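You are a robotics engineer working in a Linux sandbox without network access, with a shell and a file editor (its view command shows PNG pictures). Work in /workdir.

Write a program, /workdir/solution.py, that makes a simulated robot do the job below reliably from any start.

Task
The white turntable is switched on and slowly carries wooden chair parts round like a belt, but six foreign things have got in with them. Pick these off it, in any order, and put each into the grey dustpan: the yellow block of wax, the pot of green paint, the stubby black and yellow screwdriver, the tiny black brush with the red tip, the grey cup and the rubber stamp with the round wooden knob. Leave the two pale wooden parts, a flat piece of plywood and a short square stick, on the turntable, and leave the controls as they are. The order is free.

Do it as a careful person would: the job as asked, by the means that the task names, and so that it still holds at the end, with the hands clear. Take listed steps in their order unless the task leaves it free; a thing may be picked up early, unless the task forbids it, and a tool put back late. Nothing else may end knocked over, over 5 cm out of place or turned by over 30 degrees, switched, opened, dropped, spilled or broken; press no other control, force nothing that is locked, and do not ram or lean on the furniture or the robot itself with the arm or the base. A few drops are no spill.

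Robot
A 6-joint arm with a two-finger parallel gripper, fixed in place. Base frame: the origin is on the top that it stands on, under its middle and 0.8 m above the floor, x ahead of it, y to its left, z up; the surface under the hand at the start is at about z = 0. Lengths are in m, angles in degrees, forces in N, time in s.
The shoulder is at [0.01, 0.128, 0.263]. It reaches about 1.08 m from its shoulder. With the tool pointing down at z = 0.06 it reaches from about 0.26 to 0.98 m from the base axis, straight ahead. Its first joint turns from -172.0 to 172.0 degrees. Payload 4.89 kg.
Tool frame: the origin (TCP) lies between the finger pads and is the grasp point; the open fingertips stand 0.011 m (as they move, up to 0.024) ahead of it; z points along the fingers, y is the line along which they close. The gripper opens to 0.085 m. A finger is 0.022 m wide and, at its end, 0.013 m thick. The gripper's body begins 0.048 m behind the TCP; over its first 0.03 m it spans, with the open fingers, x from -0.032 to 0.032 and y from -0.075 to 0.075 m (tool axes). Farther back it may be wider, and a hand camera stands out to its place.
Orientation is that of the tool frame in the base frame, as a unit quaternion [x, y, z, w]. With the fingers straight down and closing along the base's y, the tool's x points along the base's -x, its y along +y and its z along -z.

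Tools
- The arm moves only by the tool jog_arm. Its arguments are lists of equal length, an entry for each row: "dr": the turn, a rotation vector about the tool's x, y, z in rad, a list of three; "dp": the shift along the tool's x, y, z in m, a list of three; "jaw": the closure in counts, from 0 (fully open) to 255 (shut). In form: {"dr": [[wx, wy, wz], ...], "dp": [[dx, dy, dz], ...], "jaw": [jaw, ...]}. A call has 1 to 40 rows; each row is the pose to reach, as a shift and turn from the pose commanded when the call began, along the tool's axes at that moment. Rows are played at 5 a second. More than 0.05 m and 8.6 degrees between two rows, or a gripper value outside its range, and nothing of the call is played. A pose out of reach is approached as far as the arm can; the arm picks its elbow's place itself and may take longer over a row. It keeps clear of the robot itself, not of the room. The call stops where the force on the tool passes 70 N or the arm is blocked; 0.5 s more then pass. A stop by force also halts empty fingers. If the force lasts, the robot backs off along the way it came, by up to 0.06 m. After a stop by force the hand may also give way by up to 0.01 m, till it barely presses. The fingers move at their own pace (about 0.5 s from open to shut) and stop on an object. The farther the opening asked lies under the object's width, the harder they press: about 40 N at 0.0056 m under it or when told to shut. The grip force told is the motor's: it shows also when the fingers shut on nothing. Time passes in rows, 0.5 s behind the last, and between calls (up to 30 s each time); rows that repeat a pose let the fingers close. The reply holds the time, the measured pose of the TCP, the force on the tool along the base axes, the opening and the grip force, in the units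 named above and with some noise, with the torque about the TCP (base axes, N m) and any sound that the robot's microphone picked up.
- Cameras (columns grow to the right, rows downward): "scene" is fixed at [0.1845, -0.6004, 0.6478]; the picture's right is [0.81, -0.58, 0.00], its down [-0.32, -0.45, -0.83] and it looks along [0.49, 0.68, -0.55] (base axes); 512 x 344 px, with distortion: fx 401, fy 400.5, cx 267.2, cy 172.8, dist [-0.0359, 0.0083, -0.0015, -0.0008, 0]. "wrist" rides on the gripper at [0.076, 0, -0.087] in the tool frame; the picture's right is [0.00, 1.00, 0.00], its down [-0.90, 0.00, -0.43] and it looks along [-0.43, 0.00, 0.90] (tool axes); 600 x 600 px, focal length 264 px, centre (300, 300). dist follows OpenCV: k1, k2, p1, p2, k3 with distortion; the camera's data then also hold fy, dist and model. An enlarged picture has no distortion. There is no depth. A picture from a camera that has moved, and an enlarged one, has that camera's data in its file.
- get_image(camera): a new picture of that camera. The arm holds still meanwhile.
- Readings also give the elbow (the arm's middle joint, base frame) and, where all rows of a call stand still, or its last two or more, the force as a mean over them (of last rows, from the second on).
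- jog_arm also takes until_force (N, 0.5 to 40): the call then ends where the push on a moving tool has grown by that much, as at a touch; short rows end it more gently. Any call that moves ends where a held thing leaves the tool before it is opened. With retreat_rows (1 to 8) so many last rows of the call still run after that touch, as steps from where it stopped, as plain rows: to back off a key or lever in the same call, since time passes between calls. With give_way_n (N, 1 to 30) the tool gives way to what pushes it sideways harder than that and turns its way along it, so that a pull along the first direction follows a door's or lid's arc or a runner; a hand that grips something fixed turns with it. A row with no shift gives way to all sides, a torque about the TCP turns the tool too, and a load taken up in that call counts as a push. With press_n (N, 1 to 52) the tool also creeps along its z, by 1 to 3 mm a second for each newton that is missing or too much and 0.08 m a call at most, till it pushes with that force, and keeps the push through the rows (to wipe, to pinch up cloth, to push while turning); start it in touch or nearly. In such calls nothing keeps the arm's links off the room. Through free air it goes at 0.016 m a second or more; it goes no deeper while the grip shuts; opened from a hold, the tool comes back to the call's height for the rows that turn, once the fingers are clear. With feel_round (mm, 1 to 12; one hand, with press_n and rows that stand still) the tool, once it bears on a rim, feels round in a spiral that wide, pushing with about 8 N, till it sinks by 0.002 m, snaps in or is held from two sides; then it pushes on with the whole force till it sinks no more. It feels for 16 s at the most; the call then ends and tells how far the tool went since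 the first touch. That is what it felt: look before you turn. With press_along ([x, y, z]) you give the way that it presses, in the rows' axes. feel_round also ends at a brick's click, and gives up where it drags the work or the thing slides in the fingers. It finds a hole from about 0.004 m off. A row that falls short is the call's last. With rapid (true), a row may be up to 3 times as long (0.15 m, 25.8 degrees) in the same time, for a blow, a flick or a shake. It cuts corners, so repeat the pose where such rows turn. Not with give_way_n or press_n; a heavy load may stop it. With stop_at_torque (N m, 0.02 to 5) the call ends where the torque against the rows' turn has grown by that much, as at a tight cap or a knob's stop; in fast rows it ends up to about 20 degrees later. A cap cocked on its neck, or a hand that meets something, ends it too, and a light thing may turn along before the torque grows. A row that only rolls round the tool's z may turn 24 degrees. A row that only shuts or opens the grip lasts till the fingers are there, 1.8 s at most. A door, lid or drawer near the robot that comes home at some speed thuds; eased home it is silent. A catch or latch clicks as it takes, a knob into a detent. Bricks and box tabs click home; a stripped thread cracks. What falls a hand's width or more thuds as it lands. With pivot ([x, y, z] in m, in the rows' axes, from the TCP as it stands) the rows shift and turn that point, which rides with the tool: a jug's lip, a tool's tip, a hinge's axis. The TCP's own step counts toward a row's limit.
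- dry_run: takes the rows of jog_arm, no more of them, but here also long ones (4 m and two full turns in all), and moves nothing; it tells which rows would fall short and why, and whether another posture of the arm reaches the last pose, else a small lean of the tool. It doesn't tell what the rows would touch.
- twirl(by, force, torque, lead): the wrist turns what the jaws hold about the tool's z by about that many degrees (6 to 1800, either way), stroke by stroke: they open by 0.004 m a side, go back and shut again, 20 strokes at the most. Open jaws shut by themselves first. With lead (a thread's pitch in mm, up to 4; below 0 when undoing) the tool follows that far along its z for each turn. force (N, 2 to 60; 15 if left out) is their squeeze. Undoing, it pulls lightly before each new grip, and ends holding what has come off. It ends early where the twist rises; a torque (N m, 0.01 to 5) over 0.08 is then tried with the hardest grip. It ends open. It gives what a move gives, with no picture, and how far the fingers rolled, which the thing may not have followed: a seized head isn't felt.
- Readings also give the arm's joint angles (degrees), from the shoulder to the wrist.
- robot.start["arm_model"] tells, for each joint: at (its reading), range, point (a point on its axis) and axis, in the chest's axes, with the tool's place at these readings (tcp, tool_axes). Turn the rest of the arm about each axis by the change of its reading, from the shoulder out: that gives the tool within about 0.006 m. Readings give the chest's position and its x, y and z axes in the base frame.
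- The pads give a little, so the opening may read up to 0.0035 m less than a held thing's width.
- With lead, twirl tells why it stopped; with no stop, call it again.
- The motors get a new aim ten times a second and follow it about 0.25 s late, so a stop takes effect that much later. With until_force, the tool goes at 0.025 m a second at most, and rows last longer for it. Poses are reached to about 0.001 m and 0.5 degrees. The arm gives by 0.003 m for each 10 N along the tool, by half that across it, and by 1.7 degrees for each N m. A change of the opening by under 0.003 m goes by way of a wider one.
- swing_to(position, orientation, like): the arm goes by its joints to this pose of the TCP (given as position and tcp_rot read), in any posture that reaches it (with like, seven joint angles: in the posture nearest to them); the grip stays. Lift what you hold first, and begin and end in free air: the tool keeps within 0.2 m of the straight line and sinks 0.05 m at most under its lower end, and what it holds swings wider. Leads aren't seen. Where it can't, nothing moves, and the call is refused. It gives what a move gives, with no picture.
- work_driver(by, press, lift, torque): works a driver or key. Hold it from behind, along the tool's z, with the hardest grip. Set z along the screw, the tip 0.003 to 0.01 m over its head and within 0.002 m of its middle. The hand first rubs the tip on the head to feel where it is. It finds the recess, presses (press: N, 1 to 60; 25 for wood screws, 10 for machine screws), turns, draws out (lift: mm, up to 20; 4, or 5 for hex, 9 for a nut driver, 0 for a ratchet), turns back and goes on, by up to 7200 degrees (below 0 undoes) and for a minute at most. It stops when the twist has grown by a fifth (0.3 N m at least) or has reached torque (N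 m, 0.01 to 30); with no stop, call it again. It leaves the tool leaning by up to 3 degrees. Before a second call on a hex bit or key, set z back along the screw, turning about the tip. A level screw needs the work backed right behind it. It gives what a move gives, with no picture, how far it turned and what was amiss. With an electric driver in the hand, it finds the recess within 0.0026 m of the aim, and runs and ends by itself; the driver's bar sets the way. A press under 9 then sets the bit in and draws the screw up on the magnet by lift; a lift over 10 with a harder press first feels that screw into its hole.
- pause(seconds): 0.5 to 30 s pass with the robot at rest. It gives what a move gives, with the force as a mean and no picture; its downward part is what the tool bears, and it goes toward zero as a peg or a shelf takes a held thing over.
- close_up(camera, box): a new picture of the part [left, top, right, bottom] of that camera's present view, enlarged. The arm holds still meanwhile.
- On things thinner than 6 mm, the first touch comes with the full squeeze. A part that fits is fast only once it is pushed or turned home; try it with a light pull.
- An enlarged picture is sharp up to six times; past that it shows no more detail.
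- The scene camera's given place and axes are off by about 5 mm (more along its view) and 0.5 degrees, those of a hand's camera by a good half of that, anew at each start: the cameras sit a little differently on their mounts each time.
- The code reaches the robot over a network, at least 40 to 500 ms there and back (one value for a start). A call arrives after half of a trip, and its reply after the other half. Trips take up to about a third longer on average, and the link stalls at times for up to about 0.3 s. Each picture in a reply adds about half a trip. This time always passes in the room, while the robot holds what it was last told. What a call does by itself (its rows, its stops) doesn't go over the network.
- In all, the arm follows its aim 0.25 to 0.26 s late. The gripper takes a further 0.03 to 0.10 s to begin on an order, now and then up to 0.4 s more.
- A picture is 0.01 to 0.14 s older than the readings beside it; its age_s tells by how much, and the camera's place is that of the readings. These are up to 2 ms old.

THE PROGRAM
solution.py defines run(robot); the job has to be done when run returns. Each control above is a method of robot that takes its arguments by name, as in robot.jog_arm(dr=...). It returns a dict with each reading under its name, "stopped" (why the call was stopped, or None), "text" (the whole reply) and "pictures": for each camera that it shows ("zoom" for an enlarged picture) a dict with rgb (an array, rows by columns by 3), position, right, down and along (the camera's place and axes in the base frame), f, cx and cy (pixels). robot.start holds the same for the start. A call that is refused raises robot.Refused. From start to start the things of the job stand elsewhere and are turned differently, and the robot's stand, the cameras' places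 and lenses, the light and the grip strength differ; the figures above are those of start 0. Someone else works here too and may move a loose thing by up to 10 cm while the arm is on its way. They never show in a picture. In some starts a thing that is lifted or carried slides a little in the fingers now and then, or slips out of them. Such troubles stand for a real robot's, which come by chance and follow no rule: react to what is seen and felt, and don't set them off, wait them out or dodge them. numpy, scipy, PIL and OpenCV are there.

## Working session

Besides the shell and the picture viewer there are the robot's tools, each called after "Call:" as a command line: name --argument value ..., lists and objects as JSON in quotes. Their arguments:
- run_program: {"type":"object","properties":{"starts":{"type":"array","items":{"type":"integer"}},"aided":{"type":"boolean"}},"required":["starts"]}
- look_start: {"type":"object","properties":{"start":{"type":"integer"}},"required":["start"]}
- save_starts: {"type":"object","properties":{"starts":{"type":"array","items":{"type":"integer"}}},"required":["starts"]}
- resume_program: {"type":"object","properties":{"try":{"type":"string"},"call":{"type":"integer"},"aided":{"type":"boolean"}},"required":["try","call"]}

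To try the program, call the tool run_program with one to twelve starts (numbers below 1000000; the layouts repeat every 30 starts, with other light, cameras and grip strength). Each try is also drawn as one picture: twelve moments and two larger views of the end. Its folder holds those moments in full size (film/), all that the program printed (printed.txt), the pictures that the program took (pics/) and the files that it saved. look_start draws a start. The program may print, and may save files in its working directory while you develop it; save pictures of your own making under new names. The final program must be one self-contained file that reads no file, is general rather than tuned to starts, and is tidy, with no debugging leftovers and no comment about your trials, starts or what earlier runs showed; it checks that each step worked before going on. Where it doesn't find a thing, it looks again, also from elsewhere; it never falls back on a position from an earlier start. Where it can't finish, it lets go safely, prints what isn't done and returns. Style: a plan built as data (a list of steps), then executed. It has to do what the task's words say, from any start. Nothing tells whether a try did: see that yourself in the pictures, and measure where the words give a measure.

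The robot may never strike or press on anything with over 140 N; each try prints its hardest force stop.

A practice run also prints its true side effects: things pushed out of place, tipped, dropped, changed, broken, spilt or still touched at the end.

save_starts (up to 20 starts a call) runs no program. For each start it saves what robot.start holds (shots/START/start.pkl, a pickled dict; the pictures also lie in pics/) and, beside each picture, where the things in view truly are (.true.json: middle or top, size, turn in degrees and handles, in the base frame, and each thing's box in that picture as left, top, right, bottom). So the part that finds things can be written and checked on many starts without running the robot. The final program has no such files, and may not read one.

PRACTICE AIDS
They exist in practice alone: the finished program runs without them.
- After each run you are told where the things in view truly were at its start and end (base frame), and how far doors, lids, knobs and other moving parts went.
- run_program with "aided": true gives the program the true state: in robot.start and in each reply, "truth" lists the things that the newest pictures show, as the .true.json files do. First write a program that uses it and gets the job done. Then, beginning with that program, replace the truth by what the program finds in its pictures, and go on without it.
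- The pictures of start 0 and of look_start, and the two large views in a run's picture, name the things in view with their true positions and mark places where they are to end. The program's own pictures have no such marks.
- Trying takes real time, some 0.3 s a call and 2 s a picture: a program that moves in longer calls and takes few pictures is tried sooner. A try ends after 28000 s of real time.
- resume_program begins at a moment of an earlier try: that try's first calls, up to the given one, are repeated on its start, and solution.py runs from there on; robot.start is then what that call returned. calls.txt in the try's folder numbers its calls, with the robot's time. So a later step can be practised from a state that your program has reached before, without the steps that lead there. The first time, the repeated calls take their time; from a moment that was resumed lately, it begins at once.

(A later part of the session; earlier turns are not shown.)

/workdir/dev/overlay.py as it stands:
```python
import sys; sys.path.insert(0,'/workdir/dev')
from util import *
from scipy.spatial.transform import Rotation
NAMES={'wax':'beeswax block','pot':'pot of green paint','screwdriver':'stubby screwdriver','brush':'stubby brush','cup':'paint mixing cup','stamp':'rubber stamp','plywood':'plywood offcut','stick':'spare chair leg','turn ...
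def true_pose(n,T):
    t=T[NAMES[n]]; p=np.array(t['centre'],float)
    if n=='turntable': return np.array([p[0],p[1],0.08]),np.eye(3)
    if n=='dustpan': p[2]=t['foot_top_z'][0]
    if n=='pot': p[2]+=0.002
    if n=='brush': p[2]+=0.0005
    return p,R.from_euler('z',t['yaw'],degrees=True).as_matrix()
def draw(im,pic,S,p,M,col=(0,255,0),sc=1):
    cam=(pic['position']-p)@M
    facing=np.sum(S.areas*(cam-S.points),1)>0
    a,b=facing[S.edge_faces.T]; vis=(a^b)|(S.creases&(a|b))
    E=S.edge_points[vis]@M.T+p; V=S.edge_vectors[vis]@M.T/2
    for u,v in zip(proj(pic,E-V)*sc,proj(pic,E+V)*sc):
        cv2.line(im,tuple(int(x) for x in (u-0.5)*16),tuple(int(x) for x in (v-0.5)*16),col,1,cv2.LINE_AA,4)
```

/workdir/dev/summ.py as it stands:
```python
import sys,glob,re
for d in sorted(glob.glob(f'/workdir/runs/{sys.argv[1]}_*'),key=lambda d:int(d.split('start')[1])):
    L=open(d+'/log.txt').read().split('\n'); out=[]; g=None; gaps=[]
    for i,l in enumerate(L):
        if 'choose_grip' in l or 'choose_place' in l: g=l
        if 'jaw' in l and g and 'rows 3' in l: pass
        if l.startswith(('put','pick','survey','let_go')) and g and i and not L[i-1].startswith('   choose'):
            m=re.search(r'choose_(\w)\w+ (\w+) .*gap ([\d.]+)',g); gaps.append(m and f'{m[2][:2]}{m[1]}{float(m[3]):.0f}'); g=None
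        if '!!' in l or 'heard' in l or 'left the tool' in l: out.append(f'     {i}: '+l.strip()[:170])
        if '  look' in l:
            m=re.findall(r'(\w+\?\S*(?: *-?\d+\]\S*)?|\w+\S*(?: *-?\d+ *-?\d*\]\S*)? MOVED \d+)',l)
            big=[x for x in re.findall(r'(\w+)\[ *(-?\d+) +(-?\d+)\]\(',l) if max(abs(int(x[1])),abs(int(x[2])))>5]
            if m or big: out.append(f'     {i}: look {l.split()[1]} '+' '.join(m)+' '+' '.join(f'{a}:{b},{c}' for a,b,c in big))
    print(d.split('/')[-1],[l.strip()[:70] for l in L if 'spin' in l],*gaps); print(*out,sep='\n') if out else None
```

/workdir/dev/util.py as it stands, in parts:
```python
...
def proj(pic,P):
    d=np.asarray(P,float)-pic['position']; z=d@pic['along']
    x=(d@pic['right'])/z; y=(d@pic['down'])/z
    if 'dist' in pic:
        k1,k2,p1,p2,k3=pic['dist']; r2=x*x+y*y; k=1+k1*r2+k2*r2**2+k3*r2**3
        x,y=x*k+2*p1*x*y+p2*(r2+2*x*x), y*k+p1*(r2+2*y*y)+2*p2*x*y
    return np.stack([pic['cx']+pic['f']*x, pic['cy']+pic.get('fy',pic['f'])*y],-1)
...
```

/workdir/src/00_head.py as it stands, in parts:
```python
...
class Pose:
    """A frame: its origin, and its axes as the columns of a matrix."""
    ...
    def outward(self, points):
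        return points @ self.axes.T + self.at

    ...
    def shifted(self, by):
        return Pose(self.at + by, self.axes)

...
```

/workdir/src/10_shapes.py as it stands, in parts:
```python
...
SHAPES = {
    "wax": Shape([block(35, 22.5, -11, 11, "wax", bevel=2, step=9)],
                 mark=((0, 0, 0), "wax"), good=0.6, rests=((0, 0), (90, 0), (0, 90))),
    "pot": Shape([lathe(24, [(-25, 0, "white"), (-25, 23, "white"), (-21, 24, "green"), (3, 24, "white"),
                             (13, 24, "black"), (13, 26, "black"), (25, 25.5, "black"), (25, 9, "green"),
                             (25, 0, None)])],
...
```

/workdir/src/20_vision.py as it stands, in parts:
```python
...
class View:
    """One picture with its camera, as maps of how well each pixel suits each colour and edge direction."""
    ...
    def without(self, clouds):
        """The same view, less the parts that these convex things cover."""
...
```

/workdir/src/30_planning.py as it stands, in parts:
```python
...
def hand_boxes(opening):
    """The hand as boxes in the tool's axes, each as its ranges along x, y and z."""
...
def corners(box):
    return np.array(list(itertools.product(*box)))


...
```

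Call:
run_program --starts '[61,62,63,64,65,66,67,68]' --aided true

```text
start 61: the program ran to its end; ended at 534 s after 150 calls; force stops 0; side effects: none; picture: runs/011_start61/film.png
truly, at the start (base frame, m): beeswax block middle [0.777, -0.099, 0.091], turned -170.0 degrees; dustpan middle [0.475, -0.1, 0.041], turned 4.0 degrees; pot of green paint middle [0.855, -0.137, 0.103], turned -152.0 degrees; stubby screwdriver middle [0.935, -0.095, 0.096], turned -152.0 degrees; stubby brush middle [0.897, 0.005, 0.082], turned 36.0 degrees; paint mixing cup middle [0.862, 0.043, 0.103], turned -152.0 degrees; rubber stamp middle [0.766, -0.024, 0.119], turned 32.0 degrees; lid of the green paint middle [0.855, -0.137, 0.124], turned -152.0 degrees; plywood offcut middle [0.848, -0.053, 0.085], turned -152.0 degrees; turntable plate middle [0.859, -0.047, 0.072], turned to -17.2 degrees (shut 0.0, open 90.0); spare chair leg middle [0.889, -0.051, 0.085], turned -152.0 degrees
truly, at the end (base frame, m): beeswax block middle [0.565, -0.125, 0.024], turned -175.0 degrees; dustpan middle [0.475, -0.1, 0.041], turned 4.0 degrees; pot of green paint middle [0.488, -0.026, 0.036], turned 168.0 degrees; stubby screwdriver middle [0.557, -0.029, 0.03], turned 123.0 degrees; stubby brush middle [0.575, -0.18, 0.016], turned 4.0 degrees; paint mixing cup middle [0.486, -0.099, 0.035], turned 165.0 degrees; rubber stamp middle [0.499, -0.178, 0.052], turned 9.0 degrees; plywood offcut middle [0.848, -0.053, 0.085], turned -151.0 degrees; spare chair leg middle [0.889, -0.05, 0.085], turned -151.0 degrees; turntable plate middle [0.859, -0.047, 0.072], turned to -16.1 degrees (shut 0.0, open 90.0); servo lead middle [0.879, 0.142, 0.011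]; lid of the green paint middle [0.488, -0.026, 0.057], turned 168.0 degrees; teach arm fore link middle [0.51, 0.203, 0.09], turned to 0.0 degrees (shut 0.0, open 100.0); teach arm upper link middle [0.498, 0.227, 0.127], turned to -0.0 degrees (shut 0.0, open 60.0)
truly, parts that move: turntable plate turns from 0 (shut) to 90 (open) degrees: -17.2 at the start, -17.3 to -16.1 on the way, -16.1 at the end; teach arm fore link turns from 0 (shut) to 100 (open) degrees: 0 at the start, 0 to 0 on the way, 0 at the end; teach arm upper link turns from 0 (shut) to 60 (open) degrees: -0 at the start, -0 to -0 on the way, -0 at the end; teach arm swivel turns from 0 (shut) to -45 (open) degrees: -0 at the start, -0 to -0 on the way, -0 at the end; teach arm hand turns from 0 (shut) to 110 (open) degrees: 0 at the start, 0 to 0 on the way, 0 at the end; turntable knob turns from -135 (shut) to 135 (open) degrees: 25 at the start, 25 to 25 on the way, 25 at the end; yellow play button slides from 0 (shut) to 1 (open) mm: -0 at the start, -0 to -0 on the way, -0 at the end
pick: the fingers did not close on the brush
pick: the fingers did not close on the brush
pick: the fingers did not close on the brush
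pick: the fingers did not close on the brush
Not done: the brush was not seen in the dustpan.

start 62: the program ran to its end; ended at 329 s after 90 calls; force stops 0; side effects: none; picture: runs/011_start62/film.png
truly, at the start (base frame, m): beeswax block middle [0.736, -0.057, 0.091], turned -129.0 degrees; dustpan middle [0.386, -0.103, 0.041], turned 27.0 degrees; pot of green paint middle [0.82, -0.102, 0.103], turned -152.0 degrees; stubby screwdriver middle [0.899, -0.06, 0.096], turned -152.0 degrees; stubby brush middle [0.903, 0.03, 0.082], turned -152.0 degrees; paint mixing cup middle [0.866, 0.076, 0.103], turned -111.0 degrees; rubber stamp middle [0.756, 0.056, 0.119], turned -78.0 degrees; lid of the green paint middle [0.82, -0.102, 0.124], turned -152.0 degrees; teach arm fore link middle [0.475, 0.238, 0.09], turned to 0.0 degrees (shut 0.0, open 100.0); teach arm upper link middle [0.463, 0.262, 0.127], turned to -0.0 degrees (shut 0.0, open 60.0); plywood offcut middle [0.813, -0.018, 0.085], turned -152.0 degrees
truly, at the end (base frame, m): beeswax block middle [0.48, -0.099, 0.024], turned -137.0 degrees; dustpan middle [0.386, -0.103, 0.041], turned 27.0 degrees; pot of green paint middle [0.368, -0.029, 0.036], turned 169.0 degrees; stubby screwdriver middle [0.457, -0.004, 0.03], turned 101.0 degrees; stubby brush middle [0.417, 0.011, 0.016], turned -123.0 degrees; paint mixing cup middle [0.397, -0.097, 0.035], turned -135.0 degrees; rubber stamp middle [0.438, -0.165, 0.052], turned -127.0 degrees; lid of the green paint middle [0.368, -0.029, 0.057], turned 169.0 degrees; teach arm upper link middle [0.463, 0.262, 0.127], turned to -0.0 degrees (shut 0.0, open 60.0); teach arm fore link middle [0.475, 0.238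, 0.09], turned to 0.0 degrees (shut 0.0, open 100.0); teach arm hand middle [0.46, 0.246, 0.038], turned to 0.0 degrees (shut 0.0, open 110.0); teach arm swivel middle [0.463, 0.297, 0.085], turned to -0.0 degrees (shut 0.0, open -45.0)
truly, parts that move: teach arm fore link turns from 0 (shut) to 100 (open) degrees: 0 at the start, 0 to 0 on the way, 0 at the end; teach arm upper link turns from 0 (shut) to 60 (open) degrees: -0 at the start, -0 to -0 on the way, -0 at the end; turntable plate turns from 0 (shut) to 90 (open) degrees: -17.2 at the start, -17.3 to -16.1 on the way, -16.1 at the end; teach arm hand turns from 0 (shut) to 110 (open) degrees: 0 at the start, 0 to 0 on the way, 0 at the end; teach arm swivel turns from 0 (shut) to -45 (open) degrees: -0 at the start, -0 to -0 on the way, -0 at the end; turntable knob turns from -135 (shut) to 135 (open) degrees: 25 at the start, 25 to 25 on the way, 25 at the end; yellow play button slides from 0 (shut) to 1 (open) mm: -0 at the start, -0 to -0 on the way, -0 at the end; power switch turns from 0 (shut) to 28 (open) degrees: 28 at the start, 28 to 28 on the way, 28 at the end

start 63: the program ran to its end; ended at 314 s after 87 calls; force stops 0; side effects: none; picture: runs/011_start63/film.png
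truly, at the start (base frame, m): beeswax block middle [0.775, -0.069, 0.091], turned -60.0 degrees; dustpan middle [0.538, -0.076, 0.041], turned 115.0 degrees; pot of green paint middle [0.855, -0.137, 0.103], turned -152.0 degrees; stubby screwdriver middle [0.935, -0.095, 0.096], turned -152.0 degrees; stubby brush middle [0.935, 0.013, 0.082], turned 16.0 degrees; paint mixing cup middle [0.862, 0.043, 0.103], turned -152.0 degrees; rubber stamp middle [0.772, 0.019, 0.119], turned -133.0 degrees
truly, at the end (base frame, m): beeswax block middle [0.545, 0.024, 0.024], turned -65.0 degrees; dustpan middle [0.538, -0.076, 0.041], turned 115.0 degrees; pot of green paint middle [0.467, -0.097, 0.036], turned -149.0 degrees; stubby screwdriver middle [0.448, -0.015, 0.03], turned 53.0 degrees; stubby brush middle [0.5, -0.017, 0.015], turned -80.0 degrees; paint mixing cup middle [0.533, -0.067, 0.035], turned 174.0 degrees; rubber stamp middle [0.598, -0.038, 0.051], turned -145.0 degrees; lid of the green paint middle [0.467, -0.098, 0.057], turned -149.0 degrees; grey elbow wire middle [0.503, 0.212, 0.146]; red elbow wire middle [0.501, 0.216, 0.147]; green elbow wire middle [0.5, 0.217, 0.142]; teach arm upper link middle [0.498, 0.227, 0.127], turned to -0.0 degrees (shut 0.0, open 60.0); teach arm fore link middle [0.51, 0.203, 0.09], turned to 0.0 degrees (shut 0.0, open 100.0); red wrist wire middle [0.492, 0.201, 0.048]; teach arm hand middle [0.495, 0.21, 0.038], turned to 0.0 degrees (shut 0.0, open 110.0); teach arm swivel middle [0.498, 0.262, 0.085], turned to -0.0 degrees (shut 0.0, open -45.0)
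truly, parts that move: turntable plate turns from 0 (shut) to 90 (open) degrees: -17.2 at the start, -17.3 to -17.1 on the way, -17.3 at the end; teach arm fore link turns from 0 (shut) to 100 (open) degrees: 0 at the start, 0 to 0 on the way, 0 at the end; teach arm upper link turns from 0 (shut) to 60 (open) degrees: -0 at the start, -0 to -0 on the way, -0 at the end; teach arm hand turns from 0 (shut) to 110 (open) degrees: 0 at the start, 0 to 0 on the way, 0 at the end; teach arm swivel turns from 0 (shut) to -45 (open) degrees: -0 at the start, -0 to -0 on the way, -0 at the end; turntable knob turns from -135 (shut) to 135 (open) degrees: 25 at the start, 25 to 25 on the way, 25 at the end; yellow play button slides from 0 (shut) to 1 (open) mm: -0 at the start, -0 to -0 on the way, -0 at the end

start 64: the program ran to its end; ended at 282 s after 86 calls; force stops 0; side effects: none; picture: runs/011_start64/film.png
truly, at the start (base frame, m): beeswax block middle [0.814, -0.125, 0.091], turned -152.0 degrees; dustpan middle [0.589, -0.09, 0.041], turned 70.0 degrees; pot of green paint middle [0.891, -0.173, 0.103], turned -152.0 degrees; stubby screwdriver middle [0.97, -0.131, 0.096], turned -152.0 degrees; stubby brush middle [0.974, -0.041, 0.082], turned -152.0 degrees; paint mixing cup middle [0.897, 0.007, 0.103], turned -152.0 degrees; rubber stamp middle [0.806, -0.015, 0.119], turned -167.0 degrees; red elbow wire middle [0.537, 0.18, 0.147]; teach arm upper link middle [0.533, 0.192, 0.127], turned to -0.0 degrees (shut 0.0, open 60.0); teach arm fore link middle [0.545, 0.168, 0.09], turned to 0.0 degrees (shut 0.0, open 100.0); teach arm swivel middle [0.534, 0.227, 0.085], turned to -0.0 degrees (shut 0.0, open -45.0); yellow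 signal wire middle [0.585, 0.22, 0.068]; grey signal wire middle [0.59, 0.218, 0.064]; teach arm hand middle [0.53, 0.175, 0.038], turned to 0.0 degrees (shut 0.0, open 110.0); green signal wire middle [0.584, 0.227, 0.063]; sleeved lead middle [0.57, 0.245, 0.053]
truly, at the end (base frame, m): beeswax block middle [0.661, -0.03, 0.024], turned -140.0 degrees; dustpan middle [0.589, -0.09, 0.041], turned 70.0 degrees; pot of green paint middle [0.519, -0.047, 0.036], turned -154.0 degrees; stubby screwdriver middle [0.557, 0.014, 0.03], turned -169.0 degrees; stubby brush middle [0.632, 0.007, 0.016], turned -161.0 degrees; paint mixing cup middle [0.594, -0.072, 0.035], turned -163.0 degrees; rubber stamp middle [0.657, -0.104, 0.051], turned 176.0 degrees; lid of the green paint middle [0.519, -0.047, 0.057], turned -154.0 degrees; grey elbow wire middle [0.538, 0.176, 0.146]; red elbow wire middle [0.537, 0.18, 0.147]; green elbow wire middle [0.535, 0.182, 0.142]; teach arm upper link middle [0.533, 0.192, 0.127], turned to -0.0 degrees (shut 0.0, open 60.0); teach arm fore link middle [0.545, 0.168, 0.09], turned to 0.0 degrees (shut 0.0, open 100.0); red wrist wire middle [0.527, 0.165, 0.048]; teach arm swivel middle [0.534, 0.227, 0.085], turned to -0.0 degrees (shut 0.0, open -45.0); teach arm hand middle [0.53, 0.175, 0.038], turned to 0.0 degrees (shut 0.0, open 110.0)
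truly, parts that move: teach arm upper link turns from 0 (shut) to 60 (open) degrees: -0 at the start, -0 to -0 on the way, -0 at the end; teach arm fore link turns from 0 (shut) to 100 (open) degrees: 0 at the start, 0 to 0 on the way, 0 at the end; teach arm swivel turns from 0 (shut) to -45 (open) degrees: -0 at the start, -0 to -0 on the way, -0 at the end; teach arm hand turns from 0 (shut) to 110 (open) degrees: 0 at the start, 0 to 0 on the way, 0 at the end; turntable plate turns from 0 (shut) to 90 (open) degrees: -17.2 at the start, -17.3 to -17 on the way, -17.2 at the end; turntable knob turns from -135 (shut) to 135 (open) degrees: 25 at the start, 25 to 25 on the way, 25 at the end; yellow play button slides from 0 (shut) to 1 (open) mm: -0 at the start, -0 to -0 on the way, -0 at the end; power switch turns from 0 (shut) to 28 (open) degrees: 28 at the start, 28 to 28 on the way, 28 at the end

start 65: the program ran to its end; ended at 273 s after 89 calls; force stops 0; side effects: none; picture: runs/011_start65/film.png
truly, at the start (base frame, m): beeswax block middle [0.814, -0.125, 0.091], turned -152.0 degrees; dustpan middle [0.582, -0.096, 0.041], turned -1.0 degrees; pot of green paint middle [0.891, -0.173, 0.103], turned -152.0 degrees; stubby screwdriver middle [0.97, -0.131, 0.096], turned -152.0 degrees; stubby brush middle [0.968, -0.007, 0.082], turned -59.0 degrees; paint mixing cup middle [0.897, 0.007, 0.103], turned -152.0 degrees; rubber stamp middle [0.794, -0.053, 0.119], turned -141.0 degrees; green elbow wire middle [0.535, 0.181, 0.142]; teach arm upper link middle [0.533, 0.192, 0.127], turned to -0.0 degrees (shut 0.0, open 60.0); teach arm fore link middle [0.545, 0.167, 0.09], turned to 0.0 degrees (shut 0.0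, open 100.0); teach arm swivel middle [0.534, 0.226, 0.085], turned to -0.0 degrees (shut 0.0, open -45.0); teach arm hand middle [0.53, 0.175, 0.038], turned to 0.0 degrees (shut 0.0, open 110.0); lid of the red paint middle [0.308, 0.23, 0.045], turned -135.0 degrees; yellow signal wire middle [0.585, 0.22, 0.068]; green signal wire middle [0.584, 0.227, 0.063]; grey signal wire middle [0.59, 0.218, 0.064]
truly, at the end (base frame, m): beeswax block middle [0.667, -0.137, 0.024], turned -180.0 degrees; dustpan middle [0.582, -0.096, 0.041], turned -1.0 degrees; pot of green paint middle [0.597, -0.027, 0.036], turned 176.0 degrees; stubby screwdriver middle [0.681, -0.034, 0.03], turned -62.0 degrees; stubby brush middle [0.966, -0.008, 0.082], turned -59.0 degrees; paint mixing cup middle [0.588, -0.095, 0.035], turned 168.0 degrees; rubber stamp middle [0.595, -0.178, 0.052], turned -154.0 degrees; plywood offcut middle [0.883, -0.088, 0.085], turned -152.0 degrees; turntable plate middle [0.894, -0.083, 0.072], turned to -16.9 degrees (shut 0.0, open 90.0); spare chair leg middle [0.924, -0.086, 0.085], turned -152.0 degrees; lid of the green paint middle [0.597, -0.027, 0.057], turned 176.0 degrees; servo lead middle [0.914, 0.107, 0.011]; teach arm upper link middle [0.533, 0.192, 0.127], turned to -0.0 degrees (shut 0.0, open 60.0); teach arm fore link middle [0.545, 0.167, 0.09], turned to 0.0 degrees (shut 0.0, open 100.0); teach arm swivel middle [0.534, 0.226, 0.085], turned to -0.0 degrees (shut 0.0, open -45.0); teach arm hand middle [0.53, 0.175, 0.038], turned to 0.0 degrees (shut 0.0, open 110.0)
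truly, parts that move: teach arm upper link turns from 0 (shut) to 60 (open) degrees: -0 at the start, -0 to -0 on the way, -0 at the end; teach arm fore link turns from 0 (shut) to 100 (open) degrees: 0 at the start, 0 to 0 on the way, 0 at the end; teach arm swivel turns from 0 (shut) to -45 (open) degrees: -0 at the start, -0 to -0 on the way, -0 at the end; teach arm hand turns from 0 (shut) to 110 (open) degrees: 0 at the start, 0 to 0 on the way, 0 at the end; turntable plate turns from 0 (shut) to 90 (open) degrees: -17.2 at the start, -17.3 to -16.9 on the way, -16.9 at the end; turntable knob turns from -135 (shut) to 135 (open) degrees: 25 at the start, 25 to 25 on the way, 25 at the end
pick: the arm was stopped on its way (stopped in row 3: the held thing left the tool; the commanded pose is now the measured one)
survey: the arm did not get where it was sent
survey: the arm did not get where it was sent
survey: the arm did not get where it was sent
survey: the arm did not get where it was sent
survey: the arm did not get where it was sent
survey: the arm did not get where it was sent
survey: the arm did not get where it was sent
survey: the arm did not get where it was sent
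survey: the arm did not get where it was sent
survey: the arm did not get where it was sent
survey: the arm did not get where it was sent
Not done: the stamp was not seen in the dustpan.
Not done: the cup was not seen in the dustpan.
Not done: the pot was not seen in the dustpan.
Not done: the screwdriver was not seen in the dustpan.
Not done: the wax was not seen in the dustpan.
Not done: the brush was not seen in the dustpan.

start 66: the program ran to its end; ended at 309 s after 86 calls; force stops 0; side effects: none; picture: runs/011_start66/film.png
truly, at the start (base frame, m): beeswax block middle [0.814, -0.125, 0.091], turned -152.0 degrees; dustpan middle [0.564, -0.108, 0.041], turned 124.0 degrees; pot of green paint middle [0.891, -0.173, 0.103], turned -152.0 degrees; stubby screwdriver middle [0.97, -0.131, 0.096], turned -152.0 degrees; stubby brush middle [0.979, -0.054, 0.082], turned -82.0 degrees; paint mixing cup middle [0.879, 0.017, 0.103], turned -151.0 degrees; rubber stamp middle [0.795, -0.036, 0.119], turned 25.0 degrees
truly, at the end (base frame, m): beeswax block middle [0.556, -0.012, 0.024], turned -56.0 degrees; dustpan middle [0.564, -0.108, 0.041], turned 124.0 degrees; pot of green paint middle [0.497, -0.14, 0.036], turned -148.0 degrees; stubby screwdriver middle [0.47, -0.056, 0.03], turned 64.0 degrees; stubby brush middle [0.516, -0.072, 0.015], turned -88.0 degrees; paint mixing cup middle [0.556, -0.099, 0.035], turned -169.0 degrees; rubber stamp middle [0.618, -0.058, 0.052], turned 23.0 degrees; lid of the green paint middle [0.497, -0.14, 0.057], turned -148.0 degrees; grey elbow wire middle [0.538, 0.176, 0.146]; red elbow wire middle [0.537, 0.18, 0.147]; green elbow wire middle [0.535, 0.181, 0.142];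 teach arm upper link middle [0.533, 0.192, 0.127], turned to -0.0 degrees (shut 0.0, open 60.0); teach arm fore link middle [0.545, 0.167, 0.09], turned to 0.0 degrees (shut 0.0, open 100.0); red wrist wire middle [0.527, 0.165, 0.048]; teach arm hand middle [0.53, 0.175, 0.038], turned to 0.0 degrees (shut 0.0, open 110.0); teach arm swivel middle [0.534, 0.226, 0.085], turned to -0.0 degrees (shut 0.0, open -45.0)
truly, parts that move: turntable plate turns from 0 (shut) to 90 (open) degrees: -17.2 at the start, -17.3 to -17.1 on the way, -17.2 at the end; teach arm fore link turns from 0 (shut) to 100 (open) degrees: 0 at the start, 0 to 0 on the way, 0 at the end; teach arm upper link turns from 0 (shut) to 60 (open) degrees: -0 at the start, -0 to -0 on the way, -0 at the end; teach arm hand turns from 0 (shut) to 110 (open) degrees: 0 at the start, 0 to 0 on the way, 0 at the end; teach arm swivel turns from 0 (shut) to -45 (open) degrees: -0 at the start, -0 to -0 on the way, -0 at the end; turntable knob turns from -135 (shut) to 135 (open) degrees: 25 at the start, 25 to 25 on the way, 25 at the end; yellow play button slides from 0 (shut) to 1 (open) mm: -0 at the start, -0 to -0 on the way, -0 at the end; power switch turns from 0 (shut) to 28 (open) degrees: 28 at the start, 28 to 28 on the way, 28 at the end

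start 67: the program ran to its end; ended at 307 s after 86 calls; force stops 0; side effects: none; picture: runs/011_start67/film.png
truly, at the start (base frame, m): beeswax block middle [0.814, -0.125, 0.091], turned -152.0 degrees; dustpan middle [0.581, -0.096, 0.041], turned 119.0 degrees; pot of green paint middle [0.891, -0.173, 0.103], turned -152.0 degrees; stubby screwdriver middle [0.97, -0.131, 0.096], turned -152.0 degrees; stubby brush middle [0.957, -0.017, 0.082], turned 29.0 degrees; paint mixing cup middle [0.897, 0.007, 0.103], turned -152.0 degrees; rubber stamp middle [0.818, -0.035, 0.119], turned -152.0 degrees
truly, at the end (base frame, m): beeswax block middle [0.58, 0.004, 0.024], turned -61.0 degrees; dustpan middle [0.581, -0.096, 0.041], turned 119.0 degrees; pot of green paint middle [0.507, -0.116, 0.036], turned -148.0 degrees; stubby screwdriver middle [0.486, -0.025, 0.03], turned -168.0 degrees; stubby brush middle [0.473, -0.067, 0.016], turned -31.0 degrees; paint mixing cup middle [0.572, -0.082, 0.035], turned -163.0 degrees; rubber stamp middle [0.639, -0.051, 0.052], turned -164.0 degrees; lid of the green paint middle [0.507, -0.116, 0.057], turned -148.0 degrees; grey elbow wire middle [0.538, 0.176, 0.146]; red elbow wire middle [0.537, 0.18, 0.147]; green elbow wire middle [0.535, 0.182, 0.142]; teach arm upper link middle [0.533, 0.192, 0.127], turned to -0.0 degrees (shut 0.0, open 60.0); teach arm fore link middle [0.545, 0.168, 0.09], turned to 0.0 degrees (shut 0.0, open 100.0); red wrist wire middle [0.527, 0.165, 0.048]; teach arm hand middle [0.53, 0.175, 0.038], turned to 0.0 degrees (shut 0.0, open 110.0); teach arm swivel middle [0.534, 0.227, 0.085], turned to -0.0 degrees (shut 0.0, open -45.0)
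truly, parts that move: turntable plate turns from 0 (shut) to 90 (open) degrees: -17.2 at the start, -17.3 to -17 on the way, -17.2 at the end; teach arm fore link turns from 0 (shut) to 100 (open) degrees: 0 at the start, 0 to 0 on the way, 0 at the end; teach arm upper link turns from 0 (shut) to 60 (open) degrees: -0 at the start, -0 to -0 on the way, -0 at the end; teach arm hand turns from 0 (shut) to 110 (open) degrees: 0 at the start, 0 to 0 on the way, 0 at the end; teach arm swivel turns from 0 (shut) to -45 (open) degrees: -0 at the start, -0 to -0 on the way, -0 at the end; turntable knob turns from -135 (shut) to 135 (open) degrees: 25 at the start, 25 to 25 on the way, 25 at the end; yellow play button slides from 0 (shut) to 1 (open) mm: -0 at the start, -0 to -0 on the way, -0 at the end; power switch turns from 0 (shut) to 28 (open) degrees: 28 at the start, 28 to 28 on the way, 28 at the end

start 68: the program ran to its end; ended at 515 s after 149 calls; force stops 0; side effects: none; picture: runs/011_start68/film.png
truly, at the start (base frame, m): beeswax block middle [0.779, -0.089, 0.091], turned -152.0 degrees; dustpan middle [0.529, -0.066, 0.044], turned 43.0 degrees; pot of green paint middle [0.855, -0.137, 0.103], turned -152.0 degrees; stubby screwdriver middle [0.935, -0.095, 0.096], turned -152.0 degrees; stubby brush middle [0.938, -0.005, 0.082], turned -152.0 degrees; paint mixing cup middle [0.862, 0.043, 0.103], turned -152.0 degrees; rubber stamp middle [0.787, 0.019, 0.119], turned -81.0 degrees; teach arm upper link middle [0.498, 0.227, 0.127], turned to -0.0 degrees (shut 0.0, open 60.0); teach arm swivel middle [0.498, 0.262, 0.085], turned to -0.0 degrees (shut 0.0, open -45.0); teach arm fore link middle [0.51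, 0.203, 0.09], turned to 0.0 degrees (shut 0.0, open 100.0); lid of the red paint middle [0.272, 0.265, 0.045], turned -135.0 degrees; lid of the blue paint middle [0.216, 0.209, 0.045], turned -135.0 degrees; pot of red paint middle [0.272, 0.265, 0.024], turned -135.0 degrees; yellow signal wire middle [0.55, 0.255, 0.068]; green signal wire middle [0.548, 0.262, 0.063]; sleeved lead middle [0.535, 0.28, 0.053]
truly, at the end (base frame, m): beeswax block middle [0.616, -0.037, 0.024], turned -137.0 degrees; dustpan middle [0.527, -0.067, 0.041], turned 43.0 degrees; pot of green paint middle [0.486, -0.013, 0.036], turned -159.0 degrees; stubby screwdriver middle [0.544, 0.027, 0.03], turned 176.0 degrees; stubby brush middle [0.938, -0.005, 0.082], turned -152.0 degrees; paint mixing cup middle [0.529, -0.084, 0.035], turned 93.0 degrees; rubber stamp middle [0.593, -0.117, 0.052], turned -119.0 degrees; plywood offcut middle [0.848, -0.053, 0.085], turned -152.0 degrees; spare chair leg middle [0.889, -0.051, 0.085], turned -152.0 degrees; turntable plate middle [0.859, -0.047, 0.072], turned to -17.2 degrees (shut 0.0, open 90.0); servo lead middle [0.879, 0.142, 0.011]; lid of the green paint middle [0.486, -0.013, 0.057], turned -159.0 degrees; teach arm fore link middle [0.51, 0.203, 0.09], turned to 0.0 degrees (shut 0.0, open 100.0); teach arm upper link middle [0.498, 0.227, 0.127], turned to -0.0 degrees (shut 0.0, open 60.0)
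truly, parts that move: teach arm upper link turns from 0 (shut) to 60 (open) degrees: -0 at the start, -0 to -0 on the way, -0 at the end; teach arm swivel turns from 0 (shut) to -45 (open) degrees: -0 at the start, -0 to -0 on the way, -0 at the end; teach arm fore link turns from 0 (shut) to 100 (open) degrees: 0 at the start, 0 to 0 on the way, 0 at the end; turntable plate turns from 0 (shut) to 90 (open) degrees: -17.2 at the start, -17.3 to -17 on the way, -17.2 at the end; teach arm hand turns from 0 (shut) to 110 (open) degrees: 0 at the start, 0 to 0 on the way, 0 at the end; turntable knob turns from -135 (shut) to 135 (open) degrees: 25 at the start, 25 to 25 on the way, 25 at the end; yellow play button slides from 0 (shut) to 1 (open) mm: -0 at the start, -0 to -0 on the way, -0 at the end
put: the cup slipped out of the fingers
pick: the fingers did not close on the brush
pick: the fingers did not close on the brush
pick: the fingers did not close on the brush
pick: the fingers did not close on the brush
pick: the fingers did not close on the brush
Not done: the brush was not seen in the dustpan.
```

```bash
cd /workdir && python3 dev/summ.py 011 | cut -c1-230 | uniq -f2 | head -90; grep -n -A9 -m1 "^pick brush" runs/011_start61/log.txt | cut -c1-200;  grep -n -A20 -m1 "^pick brush" runs/011_start65/log.txt | cut -c1-200; grep -n -A9 -m1 "^pick brush" runs/011_start68/log.txt | cut -c1-200; grep -n -A26 -m1 "^pick cup" runs/011_start68/log.txt | cut -c1-200
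```

```text
011_start61 ['spin 0.0 hub [ 0.856 -0.046  0.08 ] wall -46.0 -0.186 shift [-0.7  -0.'] stg12 stp13 cug12 cup12 pog12 pop15 scg12 scp12 wag12 wap12 brg12 brp10 brg12 brg11 brg11 brg12
     128: look 16 stamp?[-1  0](0.25) cup[103 -90](0.65) MOVED 136 pot?[0 0](0.47) wax[-9 -1](0.91) MOVED 9 brush[69 60](0.58) MOVED 90 cup:103,-90 wax:-9,-1 brush:69,60
     130: look 17 cup[ 90 -91](0.58) MOVED 12 pot?[0 0](0.54) wax[0 1](0.83) MOVED 9 cup:90,-91 brush:67,60
     132: look 18 cup[-2 -2](0.73) MOVED 128 screwdriver?[0 1](0.55) brush:69,62
     134: look 19 pot?[-1 -3](0.50) brush:67,63
     136: look 20  brush:72,65
     141: look 21  brush:72,65
     148: !! pick Trouble('the fingers did not close on the brush')
     153: look 22 stamp?[1 2](0.23) cup[103 -90](0.66) MOVED 135 pot?[2 1](0.48) cup:103,-90 brush:68,65
     155: look 23 cup[ 90 -91](0.59) MOVED 12 pot[ 25 -81](0.55) MOVED 84 cup:90,-91 pot:25,-81 brush:67,67
     160: look 24 cup[104 -71](0.65) MOVED 24 pot[2 1](0.58) MOVED 84 cup:104,-71 brush:71,69
     167: !! pick Trouble('the fingers did not close on the brush')
     172: look 25 stamp?[2 1](0.21) cup[103 -90](0.65) MOVED 19 pot?[2 1](0.47) wax[-9 -1](0.91) MOVED 11 cup:103,-90 wax:-9,-1 brush:69,68
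     174: look 26 cup[2 1](0.87) MOVED 135 pot?[2 1](0.50) wax[-1  2](0.88) MOVED 8 brush:66,69
     176: look 27  brush:69,70
     181: look 28 screwdriver?[ brush:70,71
     188: !! pick Trouble('the fingers did not close on the brush')
     193: look 29 stamp?[-1 -3](0.25) cup[103 -91](0.64) MOVED 134 pot?[-1 -3](0.48) wax[-9 -1](0.90) MOVED 10 cup:103,-91 wax:-9,-1 brush:68,71
     195: look 30 cup[ 90 -91](0.58) MOVED 12 pot?[-1 -3](0.53) wax[1 1](0.84) MOVED 9 cup:90,-91 brush:65,72
     197: look 31 cup[-2 -2](0.71) MOVED 128 screwdriver?[1 2](0.54) brush:68,74
     199: look 32 pot?[-1 -3](0.53) brush:66,75
     201: look 33  brush:71,78
     206: look 34  brush:71,79
     213: !! pick Trouble('the fingers did not close on the brush')
     218: look 35 stamp?[ cup[102 -90](0.64) MOVED 135 pot?[2 1](0.47) cup:102,-90 brush:67,81
     220: look 36 cup[ 90 -91](0.58) MOVED 12 pot?[2 1](0.48) cup:90,-91 brush:66,81
     222: look 37 cup[-2 -2](0.74) MOVED 128 brush:68,83
011_start62 ['spin 0.0 hub [ 0.82  -0.013  0.08 ] wall -45.0 -0.184 shift [-0.7  -1.'] stg12 stp14 cug12 cup12 pog12 pop14 scg12 scp12 wag12 wap10 brg12 brp8
     3: look 0 dustpan?[7 7](0.73) 
     4: look 1 dustpan?[7 7](0.27) 
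     8: look 2 dustpan?[7 7](0.26) 
     10: look 3 dustpan[-3  0](0.78) MOVED 11 
     128: look 16 dustpan?[0 1](0.31) stamp?[1 0](0.10) cup[127 -41](0.67) MOVED 134 pot?[2 0](0.39) screwdriver?[2 0](0.38) wax?[3 1](0.18) brush?[1 2](0.48) cup:127,-41
     130: look 17 cup[ 2 -1](0.84) MOVED 131 pot?[2 0](0.48) 
     132: look 18 pot?[2 0](0.46) 
011_start63 ['spin 0.0 hub [ 0.858 -0.048  0.08 ] wall -44.0 -0.18 shift [ 0.7 -1.7 '] stg12 stp15 cug12 cup12 pog12 pop11 scg12 scp14 wag11 wap13 brg12 brp10
     3: look 0 dustpan[ 6 -2](0.70) MOVED 11 dustpan:6,-2
     10: look 3 dustpan[-1 -2](0.83) MOVED 12 
     84: look 11 stamp[ 1 10](0.54) MOVED 18 stamp:1,10
     93: look 12 stamp[-1 -1](0.57) MOVED 17 
     129: look 16 cup[102  13](0.64) MOVED 99 pot[129  25](0.59) MOVED 131 screwdriver?[ brush[139  12](0.60) MOVED 138 cup:102,13 pot:129,25 brush:139,12
     131: look 17 brush[1 1](0.71) MOVED 137 
011_start64 ['spin 0.0 hub [ 0.891 -0.081  0.08 ] wall -44.0 -0.178 shift [-1.95  1.'] stg12 stp14 cug12 cup11 pog12 pop13 scg12 scp12 wag12 wap12 brg12 brp4
     3: look 0 dustpan[-10   3](0.81) MOVED 8 dustpan:-10,3
     4: look 1  dustpan:-10,3
     8: look 2 dustpan[0 0](0.84) MOVED 10 
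     128: look 16 pot?[-1  1](0.50) screwdriver[35 22](0.56) MOVED 41 screwdriver:35,22
     130: look 17 screwdriver[0 0](0.75) MOVED 41 
011_start65 ['spin 0.0 hub [ 0.892 -0.083  0.08 ] wall -45.0 -0.18 shift [-0.7  -0.5'] stg12 stp13 cug12 cup12 pog12 pop15 scg12 scp7 wag12 wap11 brg12
     116: call 76 t 249.2 rows 4 jaw 255 [0.9665, -0.0015, 0.1206] 0.0 22.9 stopped in row 3: the held thing left the tool; the commanded pose is
     117: !! pick Trouble('the arm was stopped on its way (stopped in row 3: the held thing left the tool; the commanded pose is now the measured one)')
     122: !! survey Trouble('the arm did not get where it was sent')
011_start66 ['spin 0.0 hub [ 0.891 -0.079  0.08 ] wall -45.0 -0.184 shift [-4.35  2.'] stg12 stp14 cug12 cup12 pog12 pop11 scg12 scp12 wag12 wap13 brg12 brp8
     3: look 0 dustpan[3 1](0.72) MOVED 10 
     8: look 2 dustpan?[3 1](0.37) 
     128: look 16 dustpan?[-2  0](0.26) cup[97 29](0.66) MOVED 99 pot[123  46](0.59) MOVED 129 screwdriver?[2 4](0.31) wax?[0 2] brush?[1 4](0.49) cup:97,29 pot:123,46
     130: look 17 pot[-2  1](0.66) MOVED 132 
011_start67 ['spin 0.0 hub [ 0.893 -0.085  0.08 ] wall -45.0 -0.184 shift [ 0.55 -4.'] stg12 stp14 cug12 cup15 pog12 pop13 scg12 scp12 wag12 wap13 brg12 brp12
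     3: look 0 dustpan[3 1](0.68) MOVED 8 
     128: look 16 cup[104  17](0.69) MOVED 106 pot[134  29](0.57) MOVED 138 screwdriver?[2 1](0.39) wax[10 -6](0.64) MOVED 15 brush[200  56](0.57) MOVED 209 cup:104,17 pot:134,29 wax:10,-6 brush:200,56
     130: look 17 pot[0 2](0.69) MOVED 136 wax[0 1](0.77) MOVED 11 brush[0 2](0.78) MOVED 207 
011_start68 ['spin 0.0 hub [ 0.857 -0.047  0.08 ] wall -45.0 -0.182 shift [-1.95 -2.'] stg12 stp13 cug12 cup12 pog12 pop12 scg12 scp14 wag12 wap10 brg12 brg11 brg12 brg12 brg12
     3: look 0 dustpan[ 2 -4](0.85) MOVED 15 
     52: call 33 t 119.3 rows 38 jaw 90 [0.537, -0.0623, 0.1172] 0.0552 0.0 stopped in row 20: the held thing left the tool; the commanded pose is
     53: !! put Trouble('the cup slipped out of the fingers')
     58: look 9 brush[-247    8](0.59) MOVED 258 cup[ 89 -30](0.62) MOVED 97 brush:-247,8 cup:89,-30
     60: look 10  brush:-250,8
     68: look 11  brush:-248,10
     104: look 15  brush:-250,10
     122: look 17 cup[5 2](0.68) MOVED 90 screwdriver?[1 2](0.50) brush:-246,13
     129: !! pick Trouble('the fingers did not close on the brush')
     134: look 18 cup[137  19](0.67) MOVED 132 pot[155 -80](0.55) MOVED 174 brush:-250,10 cup:137,19 pot:155,-80 screwdriver:-6,1
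     136: look 19 pot[ 70 -81](0.57) MOVED 84 brush:-252,9 cup:137,19 pot:70,-81
     141: look 20 cup[132  28](0.59) MOVED 10 pot[  22 -102](0.59) MOVED 53 brush:-249,12 cup:132,28 pot:22,-102
     148: !! pick Trouble('the fingers did not close on the brush')
     153: look 21 pot?[ brush:-251,11 cup:133,21 screwdriver:-8,5
     155: look 22 cup[121  18](0.61) MOVED 12 pot?[ screwdriver[1 1](0.73) MOVED 9 brush:-253,10 cup:121,18
     157: look 23 cup[0 1](0.74) MOVED 122 pot[2 0](0.57) MOVED 104 brush:-252,13
     162: look 24  brush:-250,16
     169: !! pick Trouble('the fingers did not close on the brush')
     174: look 25 cup[138  18](0.66) MOVED 135 pot?[3 0](0.50) brush:-254,14 cup:138,18 screwdriver:-7,3
     176: look 26 cup[127  14](0.58) MOVED 11 pot?[3 0](0.51) brush:-257,14 cup:127,14
     178: look 27 cup[137  15](0.60) MOVED 10 screwdriver?[0 1](0.54) brush:-255,15 cup:137,15
     180: look 28 brush[-219  -25](0.56) MOVED 53 cup[128   9](0.66) MOVED 10 pot?[2 1](0.53) brush:-219,-25 cup:128,9
     182: look 29 cup[134  15](0.65) MOVED 8 cup:134,15
     187: look 30 plywood?[1 2](0.63) brush[-228  -10](0.59) MOVED 17 cup[ 91 -19](0.60) MOVED 54 brush:-228,-10 cup:91,-19
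     194: !! pick Trouble('the fingers did not close on the brush')
     199: look 31 pot?[0 3](0.43) brush:-230,-12 cup:93,-27 screwdriver:-7,4
     201: look 32 pot[ 70 -83](0.56) MOVED 111 screwdriver[1 1](0.72) MOVED 8 brush:-233,-12 pot:70,-83
     206: look 33 pot?[ brush:-230,-10 cup:93,-27
108:pick brush
109-   choose_grip brush at [0.897 0.004 0.104] lean [ 0. -0.  0.] twist 47 w 5 open 27 gap 11.4 cpu 0.5
110-   call 70 t 251.2 rows 17 jaw 0 [0.8971, 0.0038, 0.1433] 0.0852 0.0 
111-  look 14 cpu 1.2 dustpan[1 1] brush[ 0 -1](0.76) plywood[ 0 -1](0.94) stick[ 0 -1](0.92) stamp[ 0 -1] cup[0 0] pot[-1  0] screwdriver[0 2] wax[1 0]
112-   choose_grip brush at [0.897 0.004 0.104] lean [ 0. -0.  0.] twist 44 w 5 open 27 gap 12.0 cpu 0.5
113-   call 72 t 254.9 rows 3 jaw 175 [0.8968, 0.0042, 0.1441] 0.027 0.1 
114-   call 73 t 258.2 rows 17 jaw 175 [0.8977, 0.0046, 0.1038] 0.027 0.2 stopped in row 12: the force on the tool changed by as much as was ask
115-   call 74 t 259.6 rows 3 jaw 175 [0.8978, 0.0047, 0.1039] 0.027 0.0 
116-   call 75 t 261.3 rows 3 jaw 255 [0.8978, 0.0046, 0.1043] 0.0045 29.9 
117-   call 76 t 262.9 rows 4 jaw 255 [0.8974, 0.0046, 0.144] 0.0045 29.9 
108:pick brush
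109-   choose_grip brush at [ 0.962 -0.     0.104] lean [ 0. -0.  0.] twist -50 w 5 open 27 gap 12.0 cpu 0.6
110-   call 70 t 238.7 rows 18 jaw 0 [0.9625, -0.0017, 0.1444] 0.0854 0.1 
111-  look 14 cpu 1.5 dustpan[-3 -1] brush[0 1](0.77) plywood[0 0](0.81) stick[ 0 -2] stamp[ 0 -1] cup[ 0 -1] pot[-1 -1] screwdriver[-1  0] wax[0 0]
112-   choose_grip brush at [ 0.967 -0.002  0.106] lean [-7. -4.  0.] twist -53 w 5 open 27 gap 12.0 cpu 0.7
113-   call 72 t 242.6 rows 4 jaw 175 [0.9668, -0.0026, 0.144] 0.0266 0.1 
114-   call 73 t 245.6 rows 16 jaw 175 [0.9666, -0.0026, 0.1049] 0.0266 0.1 stopped in row 12: the force on the tool changed by as much as was ask
115-   call 74 t 246.7 rows 3 jaw 175 [0.9661, -0.0013, 0.1048] 0.0266 0.2 
116-   call 75 t 248.1 rows 3 jaw 255 [0.9662, -0.0011, 0.1056] 0.0043 24.4 
117-   call 76 t 249.2 rows 4 jaw 255 [0.9665, -0.0015, 0.1206] 0.0 22.9 stopped in row 3: the held thing left the tool; the commanded pose is 
118-  !! pick Trouble('the arm was stopped on its way (stopped in row 3: the held thing left the tool; the commanded pose is now the measured one)')
119-let_go
120-   call 78 t 251.4 rows 3 jaw 255 [0.966, -0.0011, 0.1449] 0.0 22.5 
121-survey
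122-   call 79 t 253.4 rows 23 jaw 0 [0.9643, -0.001, 0.2827] 0.0849 0.1 
123-  !! survey Trouble('the arm did not get where it was sent')
124-let_go
125-survey
126-   call 80 t 254.4 rows 12 jaw 0 [0.9622, 0.0002, 0.2938] 0.0849 0.0 
127-  !! survey Trouble('the arm did not get where it was sent')
128-let_go
120:pick brush
121-   choose_grip brush at [0.677 0.017 0.037] lean [ 0. -0.  0.] twist 143 w 5 open 27 gap 12.0 cpu 0.7
122-   call 76 t 267.5 rows 21 jaw 0 [0.6775, 0.0171, 0.1428] 0.0847 0.1 
123-  look 17 cpu 4.3 dustpan[-1 -1] plywood[ 0 -1] stick[0 0] brush[-246   13](0.59) stamp[0 0] cup[5 2](0.68) MOVED 90 pot[1 1] screwdriver?[1 2](0.50) wax[3 2](0.80)
124-   choose_grip brush at [0.681 0.02  0.037] lean [ 0. -0.  0.] twist 144 w 5 open 27 gap 12.0 cpu 0.6
125-   call 78 t 274.2 rows 3 jaw 175 [0.6811, 0.0187, 0.1427] 0.0274 0.0 
126-   call 79 t 279.9 rows 30 jaw 175 [0.6816, 0.0207, 0.0366] 0.0274 0.0 stopped in row 25: the force on the tool changed by as much as was ask
127-   call 80 t 281.2 rows 3 jaw 175 [0.6815, 0.0207, 0.0373] 0.0274 0.1 
128-   call 81 t 282.7 rows 3 jaw 255 [0.6815, 0.0207, 0.0373] 0.0002 30.4 
129-   call 82 t 284.2 rows 3 jaw 175 [0.6814, 0.0207, 0.0372] 0.0266 0.2 
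38:pick cup
39-   choose_grip cup at [0.864 0.042 0.122] lean [ 0. -0.  0.] twist 56 w 60 open 82 gap 12.0 cpu 1.2
40-   call 24 t 88.3 rows 17 jaw 0 [0.8644, 0.0426, 0.1836] 0.0849 0.0 
41-  look 7 cpu 1.4 dustpan[ 1 -3] cup[ 2 -1](0.79) pot[ 3 -1](0.71) screwdriver[1 0](0.73) wax[2 0] plywood[ 2 -1](0.90) stick[2 0](0.84) brush[2 0](0.69) stamp[2 1]
42-   choose_grip cup at [0.864 0.042 0.122] lean [ 0. -0.  0.] twist 56 w 60 open 82 gap 12.0 cpu 1.7
43-   call 26 t 93.2 rows 3 jaw 11 [0.8644, 0.0424, 0.1846] 0.0819 0.0 
44-   call 27 t 97.7 rows 19 jaw 11 [0.8637, 0.0425, 0.1218] 0.0819 0.1 
45-   call 28 t 99.4 rows 3 jaw 90 [0.8637, 0.0423, 0.1229] 0.0576 9.1 
46-   call 29 t 101.2 rows 6 jaw 90 [0.864, 0.043, 0.201] 0.0576 9.8 
47-put cup
48-   choose_place cup at [ 0.538 -0.062  0.055] lean [ 0. -0.  0.] twist 26 w 60 open 69 gap 11.5 cpu 2.6
49-   call 30 t 108.6 rows 19 jaw 90 [0.5375, -0.0636, 0.2023] 0.0576 9.7 
50-  look 8 cpu 1.4 dustpan[ 1 -3](0.81) pot[ 3 -1] screwdriver[1 0] wax[2 0] plywood[ 2 -1] stick brush[2 0] stamp[2 1](0.68)
51-   choose_place cup at [ 0.538 -0.062  0.055] lean [ 0. -0.  0.] twist 26 w 60 open 69 gap 11.5 cpu 2.9
52-   call 32 t 114.8 rows 3 jaw 90 [0.5373, -0.0625, 0.2027] 0.0576 9.6 
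53-   call 33 t 119.3 rows 38 jaw 90 [0.537, -0.0623, 0.1172] 0.0552 0.0 stopped in row 20: the held thing left the tool; the commanded pose is
54-  !! put Trouble('the cup slipped out of the fingers')
55-let_go
56-   call 35 t 122.2 rows 5 jaw 90 [0.5373, -0.0628, 0.1832] 0.0552 0.2 
57-survey
58-   call 36 t 127.2 rows 21 jaw 0 [0.7875, -0.043, 0.3306] 0.0854 0.1 
59-  look 9 cpu 5.1 dustpan[-1 -1](0.76) pot[1 1](0.71) screwdriver[0 1](0.68) wax[-1 -1](0.89) plywood[1 1](0.85) stick[0 1](0.82) brush[-247    8](0.59) MOVED 258 stamp[-1  0](0.70) cup[ 89 -30](0.6
60-   call 38 t 136.3 rows 15 jaw 0 [0.5337, -0.0306, 0.3302] 0.0854 0.1 
61-  look 10 cpu 1.4 dustpan[-3 -1](0.79) pot[1 1] screwdriver[0 1] wax[-1 -1](0.78) plywood(0.75) stick brush[-250    8](0.56) stamp[-1  0] cup[ 89 -30]
62-   choose_grip pot at [ 0.856 -0.136  0.125] lean [ 0. -0.  0.] twist 19 w 52 open 74 gap 12.0 cpu 1.4
63-   choose_grip screwdriver at [ 0.949 -0.089  0.108] lean [  6. -15.   0.] twist 40 w 34 open 56 gap 12.0 cpu 0.3
64-   choose_grip wax at [ 0.778 -0.09   0.106] lean [ 0. -0.  0.] twist 44 w 45 open 67 gap 12.0 cpu 0.3
```

```bash
cd /workdir && cat > dev/look.py <<'EOF'
import sys,glob,pickle; sys.path.insert(0,'/workdir/dev'); sys.path.insert(0,'/workdir')
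from overlay import draw,true_pose,NAMES
exec(''.join(open(f).read() for f in sorted(glob.glob('/workdir/src/*.py'))))
np.set_printoptions(precision=2,suppress=True,linewidth=200)
_c={}
def data(run):
    if run not in _c: _c.clear(); _c[run]=pickle.load(open(f'/workdir/runs/{run}/looks.pkl','rb'))
    return _c[run]
def view_of(d):
    v=View(d['pic'],d['tint']); v.camera=v.camera.shifted(v.camera.axes@d['shift'])
    tool=Pose(*d['tool']); hand=[corners(b) for b in hand_boxes(d['opening']) if b[2].max()>-0.08]
    load=[Pose(*d['in_hand']).outward(SHAPES[d['held']].cloud)] if d['held'] else []
    return v.without(tool.outward(c) for c in hand+load)
def tile(run,k,names=None,half=130,size=520,poses=None,centre=None):
    d=data(run)[k]; pic=dict(d['pic']); cam=np.c_[pic['right'],pic['down'],pic['along']]; pic['position']=pic['position']+cam@d['shift']
    sc=size/(2*half); im=cv2.resize(pic['rgb'][:,:,::-1],None,fx=sc,fy=sc,interpolation=cv2.INTER_CUBIC)
    poses=poses or d['after']
    for n in names or []: draw(im,pic,SHAPES[n],*poses[n],(0,255,0),sc)
    from util import proj
    c=proj(pic,poses[centre or names[0]][0]).clip(half,600-half); u,v=((c-half)*sc).astype(int)
    im=im[v:v+size,u:u+size].copy(); im=cv2.resize(im,(size,size)); cv2.putText(im,f'{run} {k}',(4,14),0,0.5,(0,0,255)); return im
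def sheet_(tiles,cols=3,out='/workdir/dev/a.png'):
    while len(tiles)%cols: tiles.append(tiles[0]*0)
    cv2.imwrite(out,np.vstack([np.hstack(tiles[i:i+cols]) for i in range(0,len(tiles),cols)]))
EOF
python3 - <<'EOF'
import sys; sys.path.insert(0,'/workdir/dev')
from look import *
sheet_([tile('011_start61',16,['cup','brush'],90),tile('011_start61',21,['brush'],90),tile('011_start68',9,['cup','brush'],90),tile('011_start68',17,['brush','screwdriver'],130),tile('011_start67',16,['cup','pot','brush'],100),tile('011_start62',16,['dustpan'],150)])
EOF
```

```text
(no output)
```

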